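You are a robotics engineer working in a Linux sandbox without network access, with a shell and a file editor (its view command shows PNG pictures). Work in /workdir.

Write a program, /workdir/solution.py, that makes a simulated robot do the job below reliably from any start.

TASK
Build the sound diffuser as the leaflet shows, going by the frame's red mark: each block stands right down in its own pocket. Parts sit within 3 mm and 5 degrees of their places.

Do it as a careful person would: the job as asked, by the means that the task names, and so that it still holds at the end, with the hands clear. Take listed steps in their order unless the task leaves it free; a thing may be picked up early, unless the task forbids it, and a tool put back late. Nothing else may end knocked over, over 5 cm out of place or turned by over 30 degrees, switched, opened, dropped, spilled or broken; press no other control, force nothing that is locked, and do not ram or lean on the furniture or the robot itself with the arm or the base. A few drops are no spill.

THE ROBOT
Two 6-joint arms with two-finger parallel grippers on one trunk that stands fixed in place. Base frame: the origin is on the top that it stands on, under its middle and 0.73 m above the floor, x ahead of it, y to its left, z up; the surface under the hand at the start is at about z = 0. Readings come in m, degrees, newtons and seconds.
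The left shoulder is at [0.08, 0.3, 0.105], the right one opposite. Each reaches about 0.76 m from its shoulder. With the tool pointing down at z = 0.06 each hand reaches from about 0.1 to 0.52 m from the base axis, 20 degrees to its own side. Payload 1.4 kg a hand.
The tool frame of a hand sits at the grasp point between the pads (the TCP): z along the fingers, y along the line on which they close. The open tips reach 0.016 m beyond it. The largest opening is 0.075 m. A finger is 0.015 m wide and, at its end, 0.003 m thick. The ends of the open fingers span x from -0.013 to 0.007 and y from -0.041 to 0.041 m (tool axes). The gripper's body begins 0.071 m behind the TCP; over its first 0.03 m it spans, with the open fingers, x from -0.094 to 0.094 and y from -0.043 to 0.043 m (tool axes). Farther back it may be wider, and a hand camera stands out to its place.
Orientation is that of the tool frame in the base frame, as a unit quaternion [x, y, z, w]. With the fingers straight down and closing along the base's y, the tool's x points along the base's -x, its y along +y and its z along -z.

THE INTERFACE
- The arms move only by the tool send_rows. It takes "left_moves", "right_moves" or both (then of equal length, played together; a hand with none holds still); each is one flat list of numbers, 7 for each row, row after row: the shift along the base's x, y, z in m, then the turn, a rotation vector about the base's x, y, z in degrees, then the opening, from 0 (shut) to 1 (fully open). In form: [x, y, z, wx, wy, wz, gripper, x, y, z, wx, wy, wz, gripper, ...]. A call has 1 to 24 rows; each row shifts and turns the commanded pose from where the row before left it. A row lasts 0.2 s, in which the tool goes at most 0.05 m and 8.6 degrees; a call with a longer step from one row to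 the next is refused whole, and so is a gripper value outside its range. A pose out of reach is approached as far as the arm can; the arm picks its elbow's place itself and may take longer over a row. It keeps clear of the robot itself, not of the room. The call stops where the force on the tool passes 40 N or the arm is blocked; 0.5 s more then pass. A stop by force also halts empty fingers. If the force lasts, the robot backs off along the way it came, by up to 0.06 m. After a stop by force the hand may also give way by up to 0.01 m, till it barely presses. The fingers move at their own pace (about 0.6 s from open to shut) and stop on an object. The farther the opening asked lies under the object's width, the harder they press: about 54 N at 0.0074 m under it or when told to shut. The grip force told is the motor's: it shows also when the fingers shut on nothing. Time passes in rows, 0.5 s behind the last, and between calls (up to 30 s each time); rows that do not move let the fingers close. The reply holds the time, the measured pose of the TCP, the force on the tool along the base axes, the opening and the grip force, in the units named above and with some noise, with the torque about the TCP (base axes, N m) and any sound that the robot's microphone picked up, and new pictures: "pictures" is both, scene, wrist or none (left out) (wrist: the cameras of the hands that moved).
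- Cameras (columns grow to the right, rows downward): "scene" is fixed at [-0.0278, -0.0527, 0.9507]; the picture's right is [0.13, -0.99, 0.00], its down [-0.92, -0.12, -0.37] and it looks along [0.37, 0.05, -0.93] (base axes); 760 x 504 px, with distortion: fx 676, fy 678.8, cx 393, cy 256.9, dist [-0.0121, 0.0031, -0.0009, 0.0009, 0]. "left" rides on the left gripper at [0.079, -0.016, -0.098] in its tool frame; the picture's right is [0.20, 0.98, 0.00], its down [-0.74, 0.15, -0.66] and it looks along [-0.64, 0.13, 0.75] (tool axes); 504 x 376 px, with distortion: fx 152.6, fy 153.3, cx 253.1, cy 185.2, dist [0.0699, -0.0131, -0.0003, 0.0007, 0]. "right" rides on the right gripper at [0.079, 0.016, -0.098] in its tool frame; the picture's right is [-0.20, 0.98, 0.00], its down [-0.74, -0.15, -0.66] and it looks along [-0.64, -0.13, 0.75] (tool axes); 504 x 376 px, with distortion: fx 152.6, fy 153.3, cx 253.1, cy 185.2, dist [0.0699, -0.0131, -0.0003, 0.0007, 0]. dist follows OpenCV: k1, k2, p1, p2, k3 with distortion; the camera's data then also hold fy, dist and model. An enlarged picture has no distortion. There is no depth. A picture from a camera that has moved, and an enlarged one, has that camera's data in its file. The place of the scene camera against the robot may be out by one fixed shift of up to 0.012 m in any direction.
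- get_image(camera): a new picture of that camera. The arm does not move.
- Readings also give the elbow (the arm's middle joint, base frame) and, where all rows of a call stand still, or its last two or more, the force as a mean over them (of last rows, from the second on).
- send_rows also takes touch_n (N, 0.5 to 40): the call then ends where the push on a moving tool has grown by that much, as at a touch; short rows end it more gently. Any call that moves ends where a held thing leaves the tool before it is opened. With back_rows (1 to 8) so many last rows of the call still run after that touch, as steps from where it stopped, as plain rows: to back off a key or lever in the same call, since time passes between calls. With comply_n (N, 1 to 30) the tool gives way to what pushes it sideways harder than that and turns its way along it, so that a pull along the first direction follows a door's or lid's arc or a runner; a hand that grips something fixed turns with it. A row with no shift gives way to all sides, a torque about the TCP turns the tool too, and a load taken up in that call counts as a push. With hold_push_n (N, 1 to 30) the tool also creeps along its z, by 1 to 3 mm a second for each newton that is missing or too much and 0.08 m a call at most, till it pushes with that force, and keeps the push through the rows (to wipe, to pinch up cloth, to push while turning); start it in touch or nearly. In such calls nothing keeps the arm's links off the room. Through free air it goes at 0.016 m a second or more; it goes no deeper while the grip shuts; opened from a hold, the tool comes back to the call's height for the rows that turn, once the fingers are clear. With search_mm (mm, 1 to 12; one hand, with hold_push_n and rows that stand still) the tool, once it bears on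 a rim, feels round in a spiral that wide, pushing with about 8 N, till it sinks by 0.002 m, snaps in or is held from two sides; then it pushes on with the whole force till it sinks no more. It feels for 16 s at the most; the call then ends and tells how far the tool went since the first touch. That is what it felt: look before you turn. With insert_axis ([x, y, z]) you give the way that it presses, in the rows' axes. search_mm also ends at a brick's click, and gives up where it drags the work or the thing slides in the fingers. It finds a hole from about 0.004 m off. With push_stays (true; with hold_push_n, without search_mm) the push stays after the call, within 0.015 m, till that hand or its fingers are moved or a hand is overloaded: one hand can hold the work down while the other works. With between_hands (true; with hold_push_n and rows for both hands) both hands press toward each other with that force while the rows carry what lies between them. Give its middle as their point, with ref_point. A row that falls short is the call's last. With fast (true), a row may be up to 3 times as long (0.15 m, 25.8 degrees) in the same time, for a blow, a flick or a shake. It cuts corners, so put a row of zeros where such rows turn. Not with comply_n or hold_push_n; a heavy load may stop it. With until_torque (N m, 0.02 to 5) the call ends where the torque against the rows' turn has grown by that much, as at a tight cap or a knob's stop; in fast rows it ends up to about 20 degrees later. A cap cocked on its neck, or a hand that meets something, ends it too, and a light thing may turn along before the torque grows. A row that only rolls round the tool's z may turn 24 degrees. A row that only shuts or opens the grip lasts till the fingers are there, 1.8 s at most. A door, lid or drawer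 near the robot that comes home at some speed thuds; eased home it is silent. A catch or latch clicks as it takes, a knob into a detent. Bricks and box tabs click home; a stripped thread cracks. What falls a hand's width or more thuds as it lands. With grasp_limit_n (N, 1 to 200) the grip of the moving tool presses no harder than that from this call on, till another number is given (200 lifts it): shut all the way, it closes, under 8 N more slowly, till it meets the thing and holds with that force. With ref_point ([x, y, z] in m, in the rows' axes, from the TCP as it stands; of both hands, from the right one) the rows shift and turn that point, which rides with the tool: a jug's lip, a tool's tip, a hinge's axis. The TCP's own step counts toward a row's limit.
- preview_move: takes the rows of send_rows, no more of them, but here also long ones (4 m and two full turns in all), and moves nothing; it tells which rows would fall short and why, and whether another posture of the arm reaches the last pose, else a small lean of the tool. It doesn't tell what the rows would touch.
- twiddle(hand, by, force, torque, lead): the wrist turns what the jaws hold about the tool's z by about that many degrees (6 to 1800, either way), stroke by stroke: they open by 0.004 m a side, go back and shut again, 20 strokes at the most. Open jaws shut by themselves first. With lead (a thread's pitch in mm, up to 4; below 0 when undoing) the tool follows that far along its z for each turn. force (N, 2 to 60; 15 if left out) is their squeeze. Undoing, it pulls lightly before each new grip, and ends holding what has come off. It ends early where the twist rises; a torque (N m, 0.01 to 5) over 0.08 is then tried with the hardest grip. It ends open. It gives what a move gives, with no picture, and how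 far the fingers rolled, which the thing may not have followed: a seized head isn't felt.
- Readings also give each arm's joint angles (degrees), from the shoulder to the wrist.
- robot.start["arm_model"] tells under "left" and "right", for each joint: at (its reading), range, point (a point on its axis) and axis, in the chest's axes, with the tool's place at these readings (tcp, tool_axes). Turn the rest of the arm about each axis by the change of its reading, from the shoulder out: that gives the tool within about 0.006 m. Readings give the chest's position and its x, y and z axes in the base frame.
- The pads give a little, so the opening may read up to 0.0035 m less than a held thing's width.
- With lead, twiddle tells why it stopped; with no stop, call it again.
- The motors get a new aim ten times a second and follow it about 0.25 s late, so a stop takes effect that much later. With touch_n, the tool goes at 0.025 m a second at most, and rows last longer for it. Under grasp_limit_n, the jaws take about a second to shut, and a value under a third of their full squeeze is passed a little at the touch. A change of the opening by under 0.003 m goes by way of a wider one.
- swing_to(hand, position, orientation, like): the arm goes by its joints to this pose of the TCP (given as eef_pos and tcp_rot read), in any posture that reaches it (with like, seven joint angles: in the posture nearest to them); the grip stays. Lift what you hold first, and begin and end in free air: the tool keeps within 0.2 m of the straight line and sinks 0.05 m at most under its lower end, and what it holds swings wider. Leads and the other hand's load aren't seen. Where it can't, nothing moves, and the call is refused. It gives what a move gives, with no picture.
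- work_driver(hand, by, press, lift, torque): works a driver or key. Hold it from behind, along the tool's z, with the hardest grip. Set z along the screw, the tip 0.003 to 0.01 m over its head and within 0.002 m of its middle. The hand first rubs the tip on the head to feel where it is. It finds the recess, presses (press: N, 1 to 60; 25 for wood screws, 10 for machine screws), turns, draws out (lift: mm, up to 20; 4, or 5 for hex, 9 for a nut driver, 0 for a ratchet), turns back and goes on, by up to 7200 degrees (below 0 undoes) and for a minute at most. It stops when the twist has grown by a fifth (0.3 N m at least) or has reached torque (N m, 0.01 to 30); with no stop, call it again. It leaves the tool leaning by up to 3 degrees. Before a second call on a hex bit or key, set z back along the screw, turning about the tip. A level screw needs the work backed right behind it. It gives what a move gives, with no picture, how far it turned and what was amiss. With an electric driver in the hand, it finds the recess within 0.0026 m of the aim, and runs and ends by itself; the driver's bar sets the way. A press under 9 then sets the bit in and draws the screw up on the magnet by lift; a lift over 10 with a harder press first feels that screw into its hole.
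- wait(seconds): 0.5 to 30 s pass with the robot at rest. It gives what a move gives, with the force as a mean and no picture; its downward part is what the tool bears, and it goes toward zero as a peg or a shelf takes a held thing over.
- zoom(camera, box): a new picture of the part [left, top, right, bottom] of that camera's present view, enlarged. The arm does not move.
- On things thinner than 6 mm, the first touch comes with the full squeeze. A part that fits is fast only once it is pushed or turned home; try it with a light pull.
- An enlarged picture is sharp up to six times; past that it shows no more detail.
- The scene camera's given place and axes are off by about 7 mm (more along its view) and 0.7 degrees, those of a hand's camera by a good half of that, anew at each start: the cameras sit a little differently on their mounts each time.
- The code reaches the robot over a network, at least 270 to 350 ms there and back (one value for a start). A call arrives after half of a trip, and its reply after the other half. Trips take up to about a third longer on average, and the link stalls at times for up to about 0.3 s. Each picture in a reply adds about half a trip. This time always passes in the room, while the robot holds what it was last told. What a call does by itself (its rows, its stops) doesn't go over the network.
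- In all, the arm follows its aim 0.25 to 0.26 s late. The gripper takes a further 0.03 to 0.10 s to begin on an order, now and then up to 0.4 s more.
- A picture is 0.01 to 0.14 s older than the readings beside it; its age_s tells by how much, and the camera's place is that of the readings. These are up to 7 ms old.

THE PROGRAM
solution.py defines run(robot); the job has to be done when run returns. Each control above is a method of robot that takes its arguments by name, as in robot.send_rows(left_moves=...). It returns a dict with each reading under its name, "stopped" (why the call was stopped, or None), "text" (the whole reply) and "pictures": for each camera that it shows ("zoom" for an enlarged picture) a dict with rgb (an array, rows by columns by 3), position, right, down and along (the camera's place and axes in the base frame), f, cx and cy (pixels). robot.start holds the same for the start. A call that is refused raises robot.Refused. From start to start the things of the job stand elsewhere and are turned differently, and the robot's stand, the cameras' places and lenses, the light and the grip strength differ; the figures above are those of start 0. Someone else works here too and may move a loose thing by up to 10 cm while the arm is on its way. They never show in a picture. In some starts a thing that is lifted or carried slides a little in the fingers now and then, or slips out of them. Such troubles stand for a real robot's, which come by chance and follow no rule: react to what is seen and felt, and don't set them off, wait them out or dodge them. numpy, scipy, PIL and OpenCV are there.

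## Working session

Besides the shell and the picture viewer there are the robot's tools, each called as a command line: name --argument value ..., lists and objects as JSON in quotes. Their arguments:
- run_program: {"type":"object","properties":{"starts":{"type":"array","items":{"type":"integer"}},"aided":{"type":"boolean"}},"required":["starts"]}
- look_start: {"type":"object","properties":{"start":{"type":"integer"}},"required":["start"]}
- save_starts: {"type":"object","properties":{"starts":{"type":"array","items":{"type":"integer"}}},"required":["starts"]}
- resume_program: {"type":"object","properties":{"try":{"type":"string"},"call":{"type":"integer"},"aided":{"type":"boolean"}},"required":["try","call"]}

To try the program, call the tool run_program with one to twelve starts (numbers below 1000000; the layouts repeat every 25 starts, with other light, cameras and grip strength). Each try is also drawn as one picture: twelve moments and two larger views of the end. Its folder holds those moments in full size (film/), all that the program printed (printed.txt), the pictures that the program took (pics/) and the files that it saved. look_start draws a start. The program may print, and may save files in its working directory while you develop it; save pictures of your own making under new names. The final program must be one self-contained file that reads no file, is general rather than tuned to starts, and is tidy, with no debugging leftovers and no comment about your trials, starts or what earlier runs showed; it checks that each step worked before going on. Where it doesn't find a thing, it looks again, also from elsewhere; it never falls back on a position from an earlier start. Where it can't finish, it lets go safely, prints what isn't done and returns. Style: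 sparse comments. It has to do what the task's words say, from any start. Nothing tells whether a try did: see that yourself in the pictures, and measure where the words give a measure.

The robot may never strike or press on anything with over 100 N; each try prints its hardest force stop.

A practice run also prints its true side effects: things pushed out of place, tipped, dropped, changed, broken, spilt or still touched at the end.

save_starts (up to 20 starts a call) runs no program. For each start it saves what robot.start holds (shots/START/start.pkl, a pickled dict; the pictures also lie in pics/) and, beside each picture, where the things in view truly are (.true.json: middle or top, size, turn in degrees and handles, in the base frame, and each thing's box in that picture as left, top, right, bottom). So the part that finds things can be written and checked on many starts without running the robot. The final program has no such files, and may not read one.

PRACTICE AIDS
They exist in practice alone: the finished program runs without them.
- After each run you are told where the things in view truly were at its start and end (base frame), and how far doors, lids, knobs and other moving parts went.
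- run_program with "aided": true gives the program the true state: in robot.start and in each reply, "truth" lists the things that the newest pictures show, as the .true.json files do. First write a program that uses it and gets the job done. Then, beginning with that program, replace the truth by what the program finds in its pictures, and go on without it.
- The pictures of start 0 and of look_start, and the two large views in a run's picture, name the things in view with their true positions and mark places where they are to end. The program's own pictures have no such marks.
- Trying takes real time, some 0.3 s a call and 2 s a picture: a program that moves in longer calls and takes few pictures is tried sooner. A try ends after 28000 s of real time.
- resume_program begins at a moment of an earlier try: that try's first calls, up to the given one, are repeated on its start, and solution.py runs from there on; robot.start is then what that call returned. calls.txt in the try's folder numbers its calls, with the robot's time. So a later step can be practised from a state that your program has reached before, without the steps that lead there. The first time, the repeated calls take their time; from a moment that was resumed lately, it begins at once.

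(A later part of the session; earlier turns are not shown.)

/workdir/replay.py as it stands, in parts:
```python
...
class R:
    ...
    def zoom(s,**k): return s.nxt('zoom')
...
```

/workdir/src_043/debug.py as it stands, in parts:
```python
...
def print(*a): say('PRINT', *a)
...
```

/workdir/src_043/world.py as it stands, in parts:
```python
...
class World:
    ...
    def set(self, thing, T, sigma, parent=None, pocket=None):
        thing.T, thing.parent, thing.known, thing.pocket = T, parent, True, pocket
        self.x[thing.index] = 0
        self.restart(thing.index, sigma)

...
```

run_program --starts '[70019,71000,72001,73002,74003,75004,76005,77006,78007,79008,80009,81010]' --aided false

```text
start 70019: the program ran to its end; ended at 747 s after 445 calls; force stops 0; side effects: none; picture: runs/043_start70019/film.png
truly, at the start (base frame, m): diffuser frame middle [0.359, 0.042, 0.016], turned -85.0 degrees; short block middle [0.146, -0.175, 0.015], turned -73.0 degrees; short block middle [0.171, 0.132, 0.015], turned -130.0 degrees; short block middle [0.475, 0.286, 0.015], turned -94.0 degrees; short block middle [0.383, 0.193, 0.015], turned -95.0 degrees; medium block middle [0.381, -0.184, 0.028], turned -80.0 degrees; medium block middle [0.288, -0.148, 0.028], turned -106.0 degrees; medium block middle [0.152, 0.305, 0.028], turned 8.0 degrees; medium block middle [0.241, -0.25, 0.028], turned -94.0 degrees; long block middle [0.461, -0.144, 0.04], turned -106.0 degrees; long block middle [0.311, 0.198, 0.04], turned -73.0 degrees; long block middle [0.282, 0.303, 0.04], turned -79.0 degrees; long block middle [0.313, -0.299, 0.04], turned -126.0 degrees; extra long block middle [0.472, -0.26, 0.053], turned -55.0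 degrees; extra long block middle [0.093, -0.101, 0.053], turned -86.0 degrees; extra long block middle [0.458, 0.195, 0.053], turned -91.0 degrees
truly, at the end (base frame, m): diffuser frame middle [0.359, 0.042, 0.016], turned -85.0 degrees; short block middle [0.389, -0.025, 0.033], turned -85.0 degrees; short block middle [0.427, 0.072, 0.033], turned -85.0 degrees; short block middle [0.33, 0.11, 0.033], turned -85.0 degrees; short block middle [0.291, 0.012, 0.033], turned -85.0 degrees; medium block middle [0.435, -0.021, 0.046], turned -85.0 degrees; medium block middle [0.283, 0.105, 0.046], turned -85.0 degrees; medium block middle [0.381, 0.067, 0.046], turned 5.0 degrees; medium block middle [0.338, 0.017, 0.046], turned -85.0 degrees; long block middle [0.287, 0.059, 0.058], turned -84.0 degrees; long block middle [0.423, 0.119, 0.058], turned -85.0 degrees; long block middle [0.342, -0.03, 0.058], turned -85.0 degrees; long block middle [0.385, 0.021, 0.058], turned -85.0 degrees; extra long block middle [0.334, 0.064, 0.071], turned 5.0 degrees; extra long block middle [0.296, -0.034, 0.071], turned -85.0 degrees; extra long block middle [0.431, 0.025, 0.071], turned -85.0 degrees
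medium block: no clear way
All sixteen blocks stand in their pockets.

start 71000: the program ran to its end; ended at 719 s after 457 calls; force stops 0; side effects: none; picture: runs/043_start71000/film.png
truly, at the start (base frame, m): diffuser frame middle [0.275, 0.037, 0.016], turned -89.0 degrees; short block middle [0.177, -0.158, 0.015], turned -58.0 degrees; short block middle [0.113, 0.113, 0.015], turned -77.0 degrees; short block middle [0.413, 0.343, 0.015], turned -94.0 degrees; short block middle [0.436, 0.119, 0.015], turned -107.0 degrees; medium block middle [0.458, -0.029, 0.028], turned -91.0 degrees; medium block middle [0.394, -0.152, 0.028], turned -103.0 degrees; medium block middle [0.157, 0.288, 0.028], turned -114.0 degrees; medium block middle [0.312, -0.253, 0.028], turned -77.0 degrees; long block middle [0.474, -0.106, 0.04], turned 72.0 degrees; long block middle [0.316, 0.208, 0.04], turned -95.0 degrees; long block middle [0.323, 0.301, 0.04], turned -107.0 degrees; long block middle [0.393, -0.256, 0.04], turned -102.0 degrees; extra long block middle [0.482, -0.246, 0.053], turned -96.0 degrees; extra long block middle [0.231, -0.254, 0.053], turned -70.0 degrees; extra long block middle [0.448, 0.197, 0.053], turned 27.0 degrees
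truly, at the end (base frame, m): diffuser frame middle [0.275, 0.037, 0.016], turned -89.0 degrees; short block middle [0.205, 0.012, 0.033], turned 2.0 degrees; short block middle [0.3, -0.032, 0.033], turned -89.0 degrees; short block middle [0.25, 0.106, 0.033], turned -178.0 degrees; short block middle [0.345, 0.062, 0.033], turned -89.0 degrees; medium block middle [0.297, 0.061, 0.046], turned -89.0 degrees; medium block middle [0.347, -0.031, 0.046], turned -89.0 degrees; medium block middle [0.203, 0.105, 0.046], turned -179.0 degrees; medium block middle [0.252, 0.013, 0.046], turned -89.0 degrees; long block middle [0.299, 0.015, 0.058], turned 92.0 degrees; long block middle [0.343, 0.109, 0.058], turned -89.0 degrees; long block middle [0.254, -0.034, 0.058], turned -179.0 degrees; long block middle [0.205, 0.059, 0.058], turned 1.0 degrees; extra long block middle [0.345, 0.016, 0.071], turned -89.0 degrees; extra long block middle [0.206, -0.034, 0.071], turned 2.0 degrees; extra long block middle [0.297, 0.108, 0.071], turned 1.0 degrees
All sixteen blocks stand in their pockets.

start 72001: the program ran to its end; ended at 770 s after 464 calls; force stops 0; side effects: none; picture: runs/043_start72001/film.png
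truly, at the start (base frame, m): diffuser frame middle [0.278, -0.012, 0.016], turned -90.0 degrees; short block middle [0.206, -0.175, 0.015], turned -64.0 degrees; short block middle [0.19, 0.184, 0.015], turned -98.0 degrees; short block middle [0.405, 0.278, 0.015], turned -81.0 degrees; short block middle [0.369, 0.14, 0.015], turned -47.0 degrees; medium block middle [0.368, -0.234, 0.028], turned -67.0 degrees; medium block middle [0.321, -0.159, 0.028], turned -116.0 degrees; medium block middle [0.103, 0.168, 0.028], turned 17.0 degrees; medium block middle [0.236, -0.296, 0.028], turned -54.0 degrees; long block middle [0.468, -0.055, 0.04], turned -81.0 degrees; long block middle [0.291, 0.134, 0.04], turned -80.0 degrees; long block middle [0.275, 0.234, 0.04], turned -75.0 degrees; long block middle [0.458, -0.214, 0.04], turned 161.0 degrees; extra long block middle [0.465, -0.291, 0.053], turned -93.0 degrees; extra long block middle [0.117, -0.168, 0.053], turned -92.0 degrees; extra long block middle [0.461, 0.124, 0.053], turned -115.0 degrees
truly, at the end (base frame, m): diffuser frame middle [0.278, -0.011, 0.016], turned -90.0 degrees; short block middle [0.301, -0.082, 0.033], turned -91.0 degrees; short block middle [0.349, 0.012, 0.033], turned -90.0 degrees; short block middle [0.255, 0.058, 0.033], turned 180.0 degrees; short block middle [0.208, -0.035, 0.033], turned -90.0 degrees; medium block middle [0.209, 0.059, 0.046], turned 0.0 degrees; medium block middle [0.348, -0.082, 0.046], turned -90.0 degrees; medium block middle [0.302, 0.012, 0.046], turned 0.0 degrees; medium block middle [0.255, -0.035, 0.046], turned 0.0 degrees; long block middle [0.209, 0.012, 0.058], turned -1.0 degrees; long block middle [0.349, 0.059, 0.058],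 turned -91.0 degrees; long block middle [0.302, -0.035, 0.058], turned -91.0 degrees; long block middle [0.254, -0.081, 0.058], turned 180.0 degrees; extra long block middle [0.208, -0.082, 0.071], turned -90.0 degrees; extra long block middle [0.348, -0.035, 0.071], turned 0.0 degrees; extra long block middle [0.255, 0.012, 0.071], turned -91.0 degrees
medium block: a block is not where it was
All sixteen blocks stand in their pockets.

start 73002: the program ran to its end; ended at 763 s after 436 calls; force stops 0; side effects: none; picture: runs/043_start73002/film.png
truly, at the start (base frame, m): diffuser frame middle [0.299, 0.031, 0.016], turned -86.0 degrees; short block middle [0.163, -0.139, 0.015], turned -96.0 degrees; short block middle [0.133, 0.14, 0.015], turned -82.0 degrees; short block middle [0.436, 0.28, 0.015], turned 71.0 degrees; short block middle [0.375, 0.183, 0.015], turned -92.0 degrees; medium block middle [0.364, -0.169, 0.028], turned -104.0 degrees; medium block middle [0.279, -0.144, 0.028], turned -94.0 degrees; medium block middle [0.146, 0.283, 0.028], turned -169.0 degrees; medium block middle [0.237, -0.25, 0.028], turned -48.0 degrees; long block middle [0.456, -0.108, 0.04], turned -86.0 degrees; long block middle [0.292, 0.187, 0.04], turned -96.0 degrees; long block middle [0.257, 0.316, 0.04], turned -74.0 degrees; long block middle [0.404, -0.275, 0.04], turned 159.0 degrees; extra long block middle [0.462, -0.201, 0.053], turned -100.0 degrees; extra long block middle [0.147, -0.216, 0.053], turned -77.0 degrees; extra long block middle [0.46, 0.198, 0.053], turned -97.0 degrees
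truly, at the end (base frame, m): diffuser frame middle [0.299, 0.031, 0.016], turned -86.0 degrees; short block middle [0.231, 0.002, 0.033], turned -86.0 degrees; short block middle [0.327, -0.038, 0.033], turned -86.0 degrees; short block middle [0.271, 0.099, 0.033], turned 4.0 degrees; short block middle [0.367, 0.058, 0.033], turned -86.0 degrees; medium block middle [0.277, 0.006, 0.046], turned -86.0 degrees; medium block middle [0.373, -0.035, 0.046], turned -86.0 degrees; medium block middle [0.225, 0.096, 0.046], turned -176.0 degrees; medium block middle [0.321, 0.056, 0.046], turned 4.0 degrees; long block middle [0.324, 0.008, 0.058], turned -87.0 degrees; long block middle [0.364, 0.105, 0.058], turned -87.0 degrees; long block middle [0.28, -0.041, 0.058], turned -177.0 degrees; long block middle [0.228, 0.049, 0.058], turned -176.0 degrees; extra long block middle [0.37, 0.012, 0.071], turned -86.0 degrees; extra long block middle [0.274, 0.053, 0.071], turned -86.0 degrees; extra long block middle [0.318, 0.102, 0.071], turned -86.0 degrees
extra long block: stopped in row 9 (right hand): the held thing left the tool; the commanded pose is now the measured one
extra long block: it has slid in the fingers
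All sixteen blocks stand in their pockets.

start 74003: the program ran to its end; ended at 791 s after 502 calls; force stops 0; side effects: none; picture: runs/043_start74003/film.png
truly, at the start (base frame, m): diffuser frame middle [0.369, 0.029, 0.016], turned -100.0 degrees; short block middle [0.193, -0.081, 0.015], turned 100.0 degrees; short block middle [0.124, 0.17, 0.015], turned -48.0 degrees; short block middle [0.556, 0.283, 0.015], turned 3.0 degrees; short block middle [0.381, 0.193, 0.015], turned -98.0 degrees; medium block middle [0.372, -0.139, 0.028], turned -65.0 degrees; medium block middle [0.268, -0.138, 0.028], turned -117.0 degrees; medium block middle [0.228, 0.272, 0.028], turned -71.0 degrees; medium block middle [0.246, -0.233, 0.028], turned -94.0 degrees; long block middle [0.47, -0.176, 0.04], turned -96.0 degrees; long block middle [0.289, 0.202, 0.04], turned -67.0 degrees; long block middle [0.331, 0.295, 0.04], turned 21.0 degrees; long block middle [0.376, -0.22, 0.04], turned -100.0 degrees; extra long block middle [0.442, -0.27, 0.053], turned -106.0 degrees; extra long block middle [0.127, -0.072, 0.053], turned 8.0 degrees; extra long block middle [0.454, 0.196, 0.053], turned -75.0 degrees
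truly, at the end (base frame, m): diffuser frame middle [0.368, 0.029, 0.016], turned -100.0 degrees; short block middle [0.38, -0.044, 0.033], turned 80.0 degrees; short block middle [0.296, 0.018, 0.033], turned -10.0 degrees; short block middle [0.358, 0.102, 0.033], turned -10.0 degrees; short block middle [0.442, 0.04, 0.033], turned -100.0 degrees; medium block middle [0.312, 0.11, 0.046], turned -10.0 degrees; medium block middle [0.342, 0.009, 0.046], turned -100.0 degrees; medium block middle [0.396, 0.047, 0.046], turned -100.0 degrees; medium block middle [0.426, -0.052, 0.046], turned -100.0 degrees; long block middle [0.304, 0.064, 0.058], turned -100.0 degrees; long block middle [0.388, 0.002, 0.058], turned -100.0 degrees; long block middle [0.45, 0.086, 0.058], turned -10.0 degrees; long block middle [0.333, -0.037, 0.058], turned -100.0 degrees; extra long block middle [0.434, -0.007, 0.071], turned -100.0 degrees; extra long block middle [0.404, 0.093, 0.071], turned 80.0 degrees; extra long block middle [0.349, 0.056, 0.071], turned -100.0 degrees
short block: the grip has failed
All sixteen blocks stand in their pockets.

start 75004: the program ran to its end; ended at 678 s after 408 calls; force stops 0; side effects: none; picture: runs/043_start75004/film.png
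truly, at the start (base frame, m): diffuser frame middle [0.323, -0.07, 0.016], turned -90.0 degrees; short block middle [0.168, -0.228, 0.015], turned -81.0 degrees; short block middle [0.107, 0.029, 0.015], turned -116.0 degrees; short block middle [0.496, 0.184, 0.015], turned -98.0 degrees; short block middle [0.387, 0.088, 0.015], turned -85.0 degrees; medium block middle [0.366, -0.234, 0.028], turned -93.0 degrees; medium block middle [0.256, -0.227, 0.028], turned -76.0 degrees; medium block middle [0.105, 0.118, 0.028], turned -90.0 degrees; medium block middle [0.274, -0.303, 0.028], turned -45.0 degrees; long block middle [0.444, -0.258, 0.04], turned 158.0 degrees; long block middle [0.31, 0.107, 0.04], turned -85.0 degrees; long block middle [0.281, 0.193, 0.04], turned -99.0 degrees; long block middle [0.388, -0.385, 0.04], turned 138.0 degrees; extra long block middle [0.467, -0.335, 0.053], turned -94.0 degrees; extra long block middle [0.172, -0.332, 0.053], turned -84.0 degrees; extra long block middle [0.458, 0.08, 0.053], turned 142.0 degrees
truly, at the end (base frame, m): diffuser frame middle [0.323, -0.07, 0.016], turned -90.0 degrees; short block middle [0.393, -0.047, 0.033], turned -90.0 degrees; short block middle [0.299, 0.0, 0.033], turned -180.0 degrees; short block middle [0.253, -0.093, 0.033], turned 179.0 degrees; short block middle [0.347, -0.14, 0.033], turned -90.0 degrees; medium block middle [0.393, -0.14, 0.046], turned -90.0 degrees; medium block middle [0.253, 0.0, 0.046], turned 0.0 degrees; medium block middle [0.346, -0.046, 0.046], turned -90.0 degrees; medium block middle [0.3, -0.093, 0.046], turned 0.0 degrees; long block middle [0.3, -0.14, 0.058], turned -180.0 degrees; long block middle [0.393, 0.0, 0.058], turned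 -90.0 degrees; long block middle [0.346, -0.094, 0.058], turned -90.0 degrees; long block middle [0.253, -0.047, 0.058], turned -180.0 degrees; extra long block middle [0.393, -0.093, 0.071], turned -90.0 degrees; extra long block middle [0.253, -0.141, 0.071], turned 0.0 degrees; extra long block middle [0.299, -0.047, 0.071], turned 180.0 degrees
All sixteen blocks stand in their pockets.

start 76005: the program ran to its end; ended at 653 s after 411 calls; force stops 0; side effects: none; picture: runs/043_start76005/film.png
truly, at the start (base frame, m): diffuser frame middle [0.322, 0.035, 0.016], turned -89.0 degrees; short block middle [0.112, -0.081, 0.015], turned -104.0 degrees; short block middle [0.166, 0.098, 0.015], turned -10.0 degrees; short block middle [0.449, 0.298, 0.015], turned 163.0 degrees; short block middle [0.39, 0.211, 0.015], turned -73.0 degrees; medium block middle [0.378, -0.161, 0.028], turned -77.0 degrees; medium block middle [0.305, -0.118, 0.028], turned -97.0 degrees; medium block middle [0.184, 0.312, 0.028], turned -167.0 degrees; medium block middle [0.253, -0.255, 0.028], turned -104.0 degrees; long block middle [0.466, -0.158, 0.04], turned 49.0 degrees; long block middle [0.315, 0.213, 0.04], turned -89.0 degrees; long block middle [0.289, 0.299, 0.04], turned -116.0 degrees; long block middle [0.4, -0.241, 0.04], turned -155.0 degrees; extra long block middle [0.473, -0.231, 0.053], turned -59.0 degrees; extra long block middle [0.152, -0.194, 0.053], turned -95.0 degrees; extra long block middle [0.475, 0.158, 0.053], turned -30.0 degrees
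truly, at the end (base frame, m): diffuser frame middle [0.322, 0.035, 0.016], turned -89.0 degrees; short block middle [0.252, 0.011, 0.033], turned -89.0 degrees; short block middle [0.392, 0.06, 0.033], turned 1.0 degrees; short block middle [0.347, -0.034, 0.033], turned 91.0 degrees; short block middle [0.298, 0.105, 0.033], turned -89.0 degrees; medium block middle [0.251, 0.105, 0.046], turned 1.0 degrees; medium block middle [0.394, -0.033, 0.046], turned -89.0 degrees; medium block middle [0.3, 0.012, 0.046], turned 91.0 degrees; medium block middle [0.345, 0.059, 0.046], turned -89.0 degrees; long block middle [0.346, 0.012, 0.058], turned 91.0 degrees; long block middle [0.391, 0.106, 0.058], turned -89.0 degrees; long block middle [0.3, -0.035, 0.058], turned -179.0 degrees; long block middle [0.252, 0.057, 0.058], turned -89.0 degrees; extra long block middle [0.298, 0.058, 0.071], turned 1.0 degrees; extra long block middle [0.254, -0.036, 0.071], turned -89.0 degrees; extra long block middle [0.393, 0.013, 0.071], turned 1.0 degrees
medium block: it has slid in the fingers
All sixteen blocks stand in their pockets.

start 77006: the program ran to its end; ended at 867 s after 487 calls; force stops 0; side effects: none; picture: runs/043_start77006/film.png
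truly, at the start (base frame, m): diffuser frame middle [0.338, 0.021, 0.016], turned -88.0 degrees; short block middle [0.154, -0.098, 0.015], turned 77.0 degrees; short block middle [0.184, 0.114, 0.015], turned -97.0 degrees; short block middle [0.463, 0.273, 0.015], turned -101.0 degrees; short block middle [0.364, 0.189, 0.015], turned -141.0 degrees; medium block middle [0.368, -0.167, 0.028], turned -81.0 degrees; medium block middle [0.296, -0.158, 0.028], turned -112.0 degrees; medium block middle [0.231, 0.296, 0.028], turned -89.0 degrees; medium block middle [0.266, -0.234, 0.028], turned 91.0 degrees; long block middle [0.448, -0.127, 0.04], turned -84.0 degrees; long block middle [0.284, 0.198, 0.04], turned -75.0 degrees; long block middle [0.303, 0.314, 0.04], turned -75.0 degrees; long block middle [0.406, -0.257, 0.04], turned -27.0 degrees; extra long block middle [0.489, -0.203, 0.053], turned -108.0 degrees; extra long block middle [0.186, -0.204, 0.053], turned -96.0 degrees; extra long block middle [0.438, 0.175, 0.053], turned 118.0 degrees
truly, at the end (base frame, m): diffuser frame middle [0.338, 0.021, 0.016], turned -88.0 degrees; short block middle [0.363, -0.048, 0.033], turned 92.0 degrees; short block middle [0.269, -0.005, 0.033], turned -88.0 degrees; short block middle [0.407, 0.047, 0.033], turned -87.0 degrees; short block middle [0.312, 0.091, 0.033], turned -178.0 degrees; medium block middle [0.265, 0.089, 0.046], turned 2.0 degrees; medium block middle [0.41, -0.047, 0.046], turned -88.0 degrees; medium block middle [0.315, -0.003, 0.046], turned -178.0 degrees; medium block middle [0.36, 0.046, 0.046], turned 92.0 degrees; long block middle [0.362, -0.001, 0.058], turned 92.0 degrees; long block middle [0.405, 0.094, 0.058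], turned -88.0 degrees; long block middle [0.267, 0.042, 0.058], turned -178.0 degrees; long block middle [0.317, -0.05, 0.058], turned 92.0 degrees; extra long block middle [0.313, 0.044, 0.071], turned -88.0 degrees; extra long block middle [0.27, -0.051, 0.071], turned -88.0 degrees; extra long block middle [0.359, 0.092, 0.071], turned 92.0 degrees
medium block: it has slid in the fingers
long block: a block is not where it was
long block: stopped in row 9 (right hand): the held thing left the tool; the commanded pose is now the measured one
All sixteen blocks stand in their pockets.

start 78007: the program ran to its end; ended at 788 s after 459 calls; force stops 0; side effects: none; picture: runs/043_start78007/film.png
truly, at the start (base frame, m): diffuser frame middle [0.335, 0.029, 0.016], turned -88.0 degrees; short block middle [0.174, -0.022, 0.015], turned 136.0 degrees; short block middle [0.263, 0.223, 0.015], turned -80.0 degrees; short block middle [0.518, 0.302, 0.015], turned -178.0 degrees; short block middle [0.368, 0.231, 0.015], turned -78.0 degrees; medium block middle [0.394, -0.162, 0.028], turned -60.0 degrees; medium block middle [0.294, -0.141, 0.028], turned -127.0 degrees; medium block middle [0.19, 0.311, 0.028], turned 110.0 degrees; medium block middle [0.306, -0.228, 0.028], turned -94.0 degrees; long block middle [0.468, -0.115, 0.04], turned -94.0 degrees; long block middle [0.175, 0.112, 0.04], turned -86.0 degrees; long block middle [0.312, 0.31, 0.04], turned 27.0 degrees; long block middle [0.379, -0.277, 0.04], turned -166.0 degrees; extra long block middle [0.478, -0.252, 0.053], turned -96.0 degrees; extra long block middle [0.204, -0.222, 0.053], turned -89.0 degrees; extra long block middle [0.457, 0.204, 0.053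], turned -68.0 degrees
truly, at the end (base frame, m): diffuser frame middle [0.334, 0.029, 0.016], turned -88.0 degrees; short block middle [0.309, 0.098, 0.033], turned -178.0 degrees; short block middle [0.404, 0.054, 0.033], turned -89.0 degrees; short block middle [0.265, 0.003, 0.033], turned 92.0 degrees; short block middle [0.36, -0.041, 0.033], turned -88.0 degrees; medium block middle [0.262, 0.096, 0.046], turned 2.0 degrees; medium block middle [0.406, -0.039, 0.046], turned -88.0 degrees; medium block middle [0.312, 0.004, 0.046], turned 2.0 degrees; medium block middle [0.356, 0.053, 0.046], turned -88.0 degrees; long block middle [0.313, -0.042, 0.058], turned -88.0 degrees; long block middle [0.263, 0.05, 0.058], turned -88.0 degrees; long block middle [0.402, 0.101, 0.058], turned 1.0 degrees; long block middle [0.358, 0.006, 0.058], turned -88.0 degrees; extra long block middle [0.31, 0.051, 0.071], turned -88.0 degrees; extra long block middle [0.405, 0.007, 0.071], turned -88.0 degrees; extra long block middle [0.266, -0.043, 0.071], turned -178.0 degrees
All sixteen blocks stand in their pockets.

start 79008: the program ran to its end; ended at 892 s after 541 calls; force stops 0; side effects: none; picture: runs/043_start79008/film.png
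truly, at the start (base frame, m): diffuser frame middle [0.322, -0.058, 0.016], turned -91.0 degrees; short block middle [0.09, -0.101, 0.015], turned 86.0 degrees; short block middle [0.211, 0.097, 0.015], turned -115.0 degrees; short block middle [0.454, 0.197, 0.015], turned 11.0 degrees; short block middle [0.353, 0.09, 0.015], turned -78.0 degrees; medium block middle [0.374, -0.213, 0.028], turned -105.0 degrees; medium block middle [0.299, -0.201, 0.028], turned -88.0 degrees; medium block middle [0.132, 0.184, 0.028], turned 128.0 degrees; medium block middle [0.345, -0.28, 0.028], turned -101.0 degrees; long block middle [0.457, -0.225, 0.04], turned 74.0 degrees; long block middle [0.289, 0.086, 0.04], turned -89.0 degrees; long block middle [0.303, 0.202, 0.04], turned -80.0 degrees; long block middle [0.378, -0.358, 0.04], turned -128.0 degrees; extra long block middle [0.477, -0.308, 0.053], turned -51.0 degrees; extra long block middle [0.215, -0.353, 0.053], turned -120.0 degrees; extra long block middle [0.448, 0.099, 0.053], turned -84.0 degrees
truly, at the end (base frame, m): diffuser frame middle [0.322, -0.058, 0.016], turned -91.0 degrees; short block middle [0.252, -0.08, 0.033], turned 89.0 degrees; short block middle [0.393, -0.036, 0.033], turned 179.0 degrees; short block middle [0.345, -0.129, 0.033], turned -2.0 degrees; short block middle [0.3, 0.013, 0.033], turned -91.0 degrees; medium block middle [0.298, -0.081, 0.046], turned -91.0 degrees; medium block middle [0.254, 0.014, 0.046], turned -1.0 degrees; medium block middle [0.346, -0.035, 0.046], turned 89.0 degrees; medium block middle [0.392, -0.13, 0.046], turned -91.0 degrees; long block middle [0.395, 0.01, 0.058], turned 89.0 degrees; long block middle [0.253, -0.034, 0.058],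 turned -91.0 degrees; long block middle [0.345, -0.082, 0.058], turned 88.0 degrees; long block middle [0.298, -0.128, 0.058], turned -91.0 degrees; extra long block middle [0.392, -0.084, 0.071], turned -1.0 degrees; extra long block middle [0.251, -0.127, 0.071], turned -91.0 degrees; extra long block middle [0.3, -0.034, 0.071], turned -92.0 degrees
short block: a block is not where it was
long block: stopped in row 7 (right hand): the held thing left the tool; the commanded pose is now the measured one
long block: stopped in row 8 (left hand): the held thing left the tool; the commanded pose is now the measured one
All sixteen blocks stand in their pockets.

start 80009: the program ran to its end; ended at 844 s after 518 calls; force stops 0; side effects: none; picture: runs/043_start80009/film.png
truly, at the start (base frame, m): diffuser frame middle [0.351, 0.03, 0.016], turned -86.0 degrees; short block middle [0.089, -0.087, 0.015], turned -3.0 degrees; short block middle [0.154, 0.121, 0.015], turned -117.0 degrees; short block middle [0.466, 0.291, 0.015], turned -85.0 degrees; short block middle [0.396, 0.187, 0.015], turned -81.0 degrees; medium block middle [0.381, -0.126, 0.028], turned -106.0 degrees; medium block middle [0.263, -0.126, 0.028], turned -83.0 degrees; medium block middle [0.147, 0.208, 0.028], turned 95.0 degrees; medium block middle [0.312, -0.22, 0.028], turned -65.0 degrees; long block middle [0.466, -0.182, 0.04], turned -93.0 degrees; long block middle [0.295, 0.191, 0.04], turned -83.0 degrees; long block middle [0.312, 0.302, 0.04], turned -110.0 degrees; long block middle [0.38, -0.233, 0.04], turned -100.0 degrees; extra long block middle [0.464, -0.244, 0.053], turned -77.0 degrees; extra long block middle [0.227, -0.249,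 0.053], turned -117.0 degrees; extra long block middle [0.465, 0.213, 0.053], turned -96.0 degrees
truly, at the end (base frame, m): diffuser frame middle [0.351, 0.03, 0.016], turned -86.0 degrees; short block middle [0.282, 0.002, 0.033], turned 4.0 degrees; short block middle [0.379, -0.038, 0.033], turned -176.0 degrees; short block middle [0.324, 0.099, 0.033], turned -87.0 degrees; short block middle [0.42, 0.057, 0.033], turned -87.0 degrees; medium block middle [0.425, -0.035, 0.046], turned -86.0 degrees; medium block middle [0.373, 0.055, 0.046], turned -86.0 degrees; medium block middle [0.33, 0.005, 0.046], turned 94.0 degrees; medium block middle [0.277, 0.095, 0.046], turned 3.0 degrees; long block middle [0.28, 0.048, 0.058], turned -87.0 degrees; long block middle [0.417, 0.104, 0.058], turned -87.0 degrees; long block middle [0.376, 0.008, 0.058], turned -177.0 degrees; long block middle [0.332, -0.042, 0.058], turned -87.0 degrees; extra long block middle [0.37, 0.101, 0.071], turned 93.0 degrees; extra long block middle [0.422, 0.011, 0.071], turned -86.0 degrees; extra long block middle [0.326, 0.052, 0.071], turned -87.0 degrees
short block: a block is not where it was
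extra long block: the frame was not where it had been
extra long block: the block is not made out in the hand
All sixteen blocks stand in their pockets.

start 81010: the program ran to its end; ended at 698 s after 410 calls; force stops 0; side effects: none; picture: runs/043_start81010/film.png
truly, at the start (base frame, m): diffuser frame middle [0.311, 0.03, 0.016], turned -92.0 degrees; short block middle [0.186, -0.154, 0.015], turned -82.0 degrees; short block middle [0.099, 0.071, 0.015], turned -74.0 degrees; short block middle [0.381, 0.368, 0.015], turned 155.0 degrees; short block middle [0.38, 0.184, 0.015], turned -101.0 degrees; medium block middle [0.386, -0.123, 0.028], turned 97.0 degrees; medium block middle [0.285, -0.144, 0.028], turned -87.0 degrees; medium block middle [0.148, 0.22, 0.028], turned 66.0 degrees; medium block middle [0.335, -0.23, 0.028], turned -109.0 degrees; long block middle [0.469, -0.063, 0.04], turned 179.0 degrees; long block middle [0.3, 0.178, 0.04], turned -77.0 degrees; long block middle [0.306, 0.267, 0.04], turned -98.0 degrees; long block middle [0.456, -0.162, 0.04], turned -109.0 degrees; extra long block middle [0.487, -0.244, 0.053], turned -122.0 degrees; extra long block middle [0.09, -0.095, 0.053], turned -88.0 degrees; extra long block middle [0.476, 0.165, 0.053], turned -100.0 degrees
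truly, at the end (base frame, m): diffuser frame middle [0.311, 0.03, 0.016], turned -92.0 degrees; short block middle [0.24, 0.009, 0.033], turned -92.0 degrees; short block middle [0.291, 0.101, 0.033], turned -2.0 degrees; short block middle [0.382, 0.05, 0.033], turned 88.0 degrees; short block middle [0.331, -0.041, 0.033], turned -92.0 degrees; medium block middle [0.287, 0.007, 0.046], turned 88.0 degrees; medium block middle [0.378, -0.044, 0.046], turned -92.0 degrees; medium block middle [0.243, 0.102, 0.046], turned 178.0 degrees; medium block middle [0.335, 0.052, 0.046], turned -92.0 degrees; long block middle [0.333, 0.005, 0.058], turned 177.0 degrees; long block middle [0.285, -0.04, 0.058], turned -93.0 degrees; long block middle [0.384, 0.097, 0.058], turned -93.0 degrees; long block middle [0.241, 0.056, 0.058], turned -92.0 degrees; extra long block middle [0.38, 0.004, 0.071], turned -92.0 degrees; extra long block middle [0.238, -0.038, 0.071], turned -92.0 degrees; extra long block middle [0.337, 0.099, 0.071], turned -92.0 degrees
All sixteen blocks stand in their pockets.
```

```bash
cd /workdir && ls runs/043_start70019 runs/043_start70019/film && ls runs/043_start70019/pics | tail -4 && sed -n 151,175p solution.py && tail -3 runs/043_start70019/calls.txt | cut -c1-200; cp solution.py solution_043.py
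```

```text
runs/043_start70019:
calls.txt
film
film.png
pics
printed.txt
solution.py

runs/043_start70019/film:
00_0s.png
01_21s.png
02_65s.png
03_95s.png
04_129s.png
05_186s.png
06_234s.png
07_327s.png
08_407s.png
09_504s.png
10_691s.png
11_747s.png
490_zoom.json
490_zoom.png
492_zoom.json
492_zoom.png
# ---------------------------------------------------------------- the parts

SIDE, ROUNDING = 0.042, 0.0015
LENGTHS = (0.030, 0.055, 0.080, 0.105)
NAMES = ("short", "medium", "long", "extra long")
CREAM, TEAL, ORANGE, BROWN, BLACK, RED, STRIP, PAPER, TABLE = range(9)
# The leaflet's view from above: the far row first, left to right, the red mark nearest.
PATTERN = ((ORANGE, CREAM, BROWN, TEAL),
           (BROWN, TEAL, ORANGE, CREAM),
           (CREAM, BROWN, TEAL, ORANGE),
           (TEAL, ORANGE, CREAM, BROWN))
PITCH, WALL, INNER, OUTER = 0.0465, 0.003, 0.0915, 0.1035
FLOOR, STRIP_TOP, RIM, MARK = 0.018, 0.0315, 0.032, 0.0465
AXES = np.eye(3)


class Shape:
    """Solid boxes, and points on edges and faces with the colour that each should show."""

    def __init__(self, boxes, edges, faces):
        self.boxes = np.array(boxes, float)
        self.at, self.along, self.n1, self.n2, self.colour, self.crease, self.line = map(np.array, zip(*edges))
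        self.face_at, self.face_normal, self.face_colour = map(np.array, zip(*faces))
        self.points = np.r_[self.at, self.face_at]
443 743.4 s send_rows
444 743.8 s zoom
445 747.3 s send_rows
```

View /workdir/runs/043_start80009/film.png

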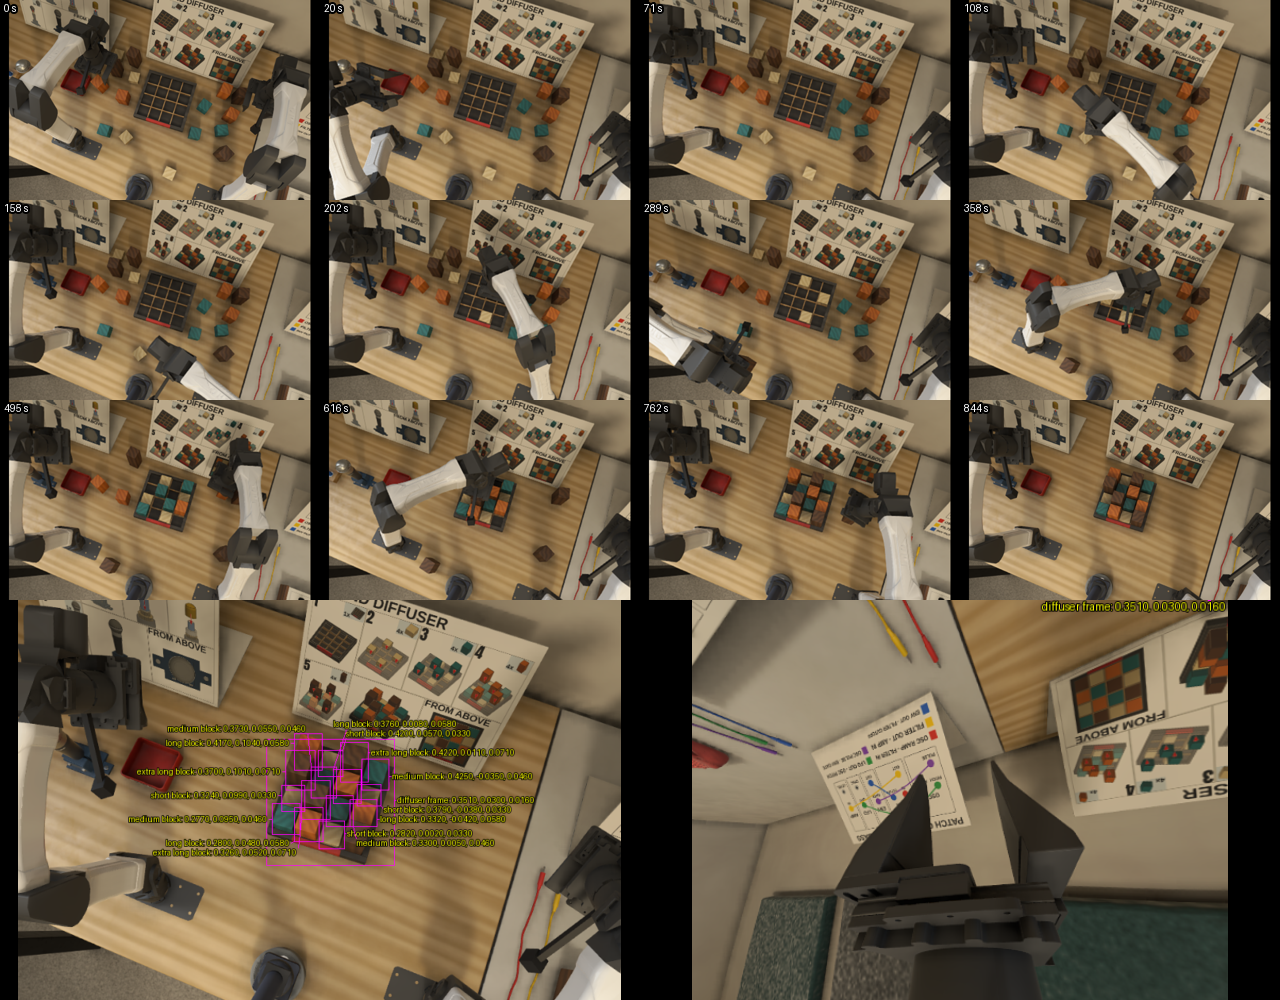

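```bash
cd /workdir && cat > endpics.py <<'EOF'
# montage of the last hand-camera close-up and the last film frame of each try of a batch
import sys,glob,cv2,numpy as np
ims=[]
for d in sorted(glob.glob(f'runs/{sys.argv[1]}_start*')):
    p=sorted(glob.glob(d+'/pics/*zoom.png'),key=lambda s:int(s.split('/')[-1].split('_')[0]))
    im=cv2.resize(cv2.imread(p[-int(sys.argv[2]) if len(sys.argv)>2 else -1]),(480,358))
    im=np.clip(255*(im/255.)**.75,0,255).astype('u1')
    cv2.putText(im,d.split('start')[1],(5,20),0,.7,(0,255,255),2); ims.append(im)
while len(ims)%4: ims.append(ims[0]*0)
cv2.imwrite('m.png',np.vstack([np.hstack(ims[k:k+4]) for k in range(0,len(ims),4)]))
EOF
python3 endpics.py 043
cat > chk.py <<'EOF'
# checks end truth (pasted) against the pattern: frame x y yaw | kind x y z yaw ...
import numpy as np,sys
PAT=((2,0,3,1),(3,1,2,0),(0,3,1,2),(1,2,0,3)); H={33:0,46:1,58:2,71:3}
for line in open(sys.argv[1]):
    n,f,b=line.split('|'); f=[float(v) for v in f.split()]; a=np.radians(f[2]+90); R=np.array([[np.cos(a),-np.sin(a)],[np.sin(a),np.cos(a)]])
    worst=wy=0; used=set(); ok=True
    for blk in b.split(';'):
        x,y,z,yaw=[float(v) for v in blk.split()]; p=(np.array([x,y])-f[:2])@R
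        i,j=np.round(1.5-p/46.5).astype(int); ok&=PAT[i][j]==H[int(z)]; used.add((int(i),int(j)))
        worst=max(worst,np.linalg.norm(p-(1.5-np.array([i,j]))*46.5)); wy=max(wy,abs((yaw-f[2]+45)%90-45))
    print(n,'pattern',ok,len(used),'worst mm %.1f deg %.0f'%(worst,wy),'unlisted',[(i,j) for i in range(4) for j in range(4) if (i,j) not in used])
EOF
cat > e043.txt <<'EOF'
70019|359 42 -85|389 -25 33 -85;427 72 33 -85;330 110 33 -85;291 12 33 -85;435 -21 46 -85;283 105 46 -85;381 67 46 5;338 17 46 -85;287 59 58 -84;423 119 58 -85;342 -30 58 -85;385 21 58 -85;334 64 71 5;296 -34 71 -85;431 25 71 -85
71000|275 37 -89|205 12 33 2;300 -32 33 -89;250 106 33 -178;345 62 33 -89;297 61 46 -89;347 -31 46 -89;203 105 46 -179;252 13 46 -89;299 15 58 92;343 109 58 -89;254 -34 58 -179;205 59 58 1;345 16 71 -89;206 -34 71 2;297 108 71 1
72001|278 -11 -90|301 -82 33 -91;349 12 33 -90;255 58 33 180;208 -35 33 -90;209 59 46 0;348 -82 46 -90;302 12 46 0;255 -35 46 0;209 12 58 -1;349 59 58 -91;302 -35 58 -91;254 -81 58 180;208 -82 71 -90;348 -35 71 0;255 12 71 -91
73002|299 31 -86|231 2 33 -86;327 -38 33 -86;271 99 33 4;367 58 33 -86;277 6 46 -86;373 -35 46 -86;225 96 46 -176;321 56 46 4;324 8 58 -87;364 105 58 -87;280 -41 58 -177;228 49 58 -176;370 12 71 -86;274 53 71 -86;318 102 71 -86
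74003|368 29 -100|380 -44 33 80;296 18 33 -10;358 102 33 -10;442 40 33 -100;312 110 46 -10;342 9 46 -100;396 47 46 -100;426 -52 46 -100;304 64 58 -100;388 2 58 -100;450 86 58 -10;333 -37 58 -100;434 -7 71 -100;404 93 71 80;349 56 71 -100
75004|323 -70 -90|393 -47 33 -90;299 0 33 -180;253 -93 33 179;347 -140 33 -90;393 -140 46 -90;253 0 46 0;346 -46 46 -90;300 -93 46 0;300 -140 58 -180;393 0 58 -90;346 -94 58 -90;253 -47 58 -180;393 -93 71 -90;253 -141 71 0;299 -47 71 180
76005|322 35 -89|252 11 33 -89;392 60 33 1;347 -34 33 91;298 105 33 -89;251 105 46 1;394 -33 46 -89;300 12 46 91;345 59 46 -89;346 12 58 91;391 106 58 -89;300 -35 58 -179;252 57 58 -89;298 58 71 1;254 -36 71 -89;393 13 71 1
77006|338 21 -88|363 -48 33 92;269 -5 33 -88;407 47 33 -87;312 91 33 -178;265 89 46 2;410 -47 46 -88;315 -3 46 -178;360 46 46 92;362 -1 58 92;405 94 58 -88;267 42 58 -178;317 -50 58 92;313 44 71 -88;270 -51 71 -88;359 92 71 92
78007|334 29 -88|309 98 33 -178;404 54 33 -89;265 3 33 92;360 -41 33 -88;262 96 46 2;406 -39 46 -88;312 4 46 2;356 53 46 -88;313 -42 58 -88;263 50 58 -88;402 101 58 1;358 6 58 -88;310 51 71 -88;405 7 71 -88;266 -43 71 -178
79008|322 -58 -91|252 -80 33 89;393 -36 33 179;345 -129 33 -2;300 13 33 -91;298 -81 46 -91;254 14 46 -1;346 -35 46 89;392 -130 46 -91;395 10 58 89;253 -34 58 -91;345 -82 58 88;298 -128 58 -91;392 -84 71 -1;251 -127 71 -91;300 -34 71 -92
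80009|351 30 -86|282 2 33 4;379 -38 33 -176;324 99 33 -87;420 57 33 -87;425 -35 46 -86;373 55 46 -86;330 5 46 94;277 95 46 3;280 48 58 -87;417 104 58 -87;376 8 58 -177;332 -42 58 -87;370 101 71 93;422 11 71 -86;326 52 71 -87
81010|311 30 -92|240 9 33 -92;291 101 33 -2;382 50 33 88;331 -41 33 -92;287 7 46 88;378 -44 46 -92;243 102 46 178;335 52 46 -92;333 5 58 177;285 -40 58 -93;384 97 58 -93;241 56 58 -92;380 4 71 -92;238 -38 71 -92;337 99 71 -92
EOF
python3 chk.py e043.txt
```

```text
70019 pattern True 15 worst mm 1.6 deg 1 unlisted [(1, 0)]
71000 pattern True 15 worst mm 1.3 deg 1 unlisted [(2, 1)]
72001 pattern True 15 worst mm 1.3 deg 1 unlisted [(1, 0)]
73002 pattern True 15 worst mm 1.4 deg 1 unlisted [(3, 3)]
74003 pattern True 15 worst mm 1.7 deg 0 unlisted [(3, 3)]
75004 pattern True 15 worst mm 1.3 deg 1 unlisted [(1, 0)]
76005 pattern True 15 worst mm 1.5 deg 0 unlisted [(1, 0)]
77006 pattern True 15 worst mm 1.2 deg 1 unlisted [(0, 2)]
78007 pattern True 15 worst mm 1.3 deg 1 unlisted [(1, 0)]
79008 pattern True 15 worst mm 2.1 deg 1 unlisted [(1, 0)]
80009 pattern True 15 worst mm 1.5 deg 1 unlisted [(3, 3)]
81010 pattern True 15 worst mm 1.9 deg 1 unlisted [(2, 1)]
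```

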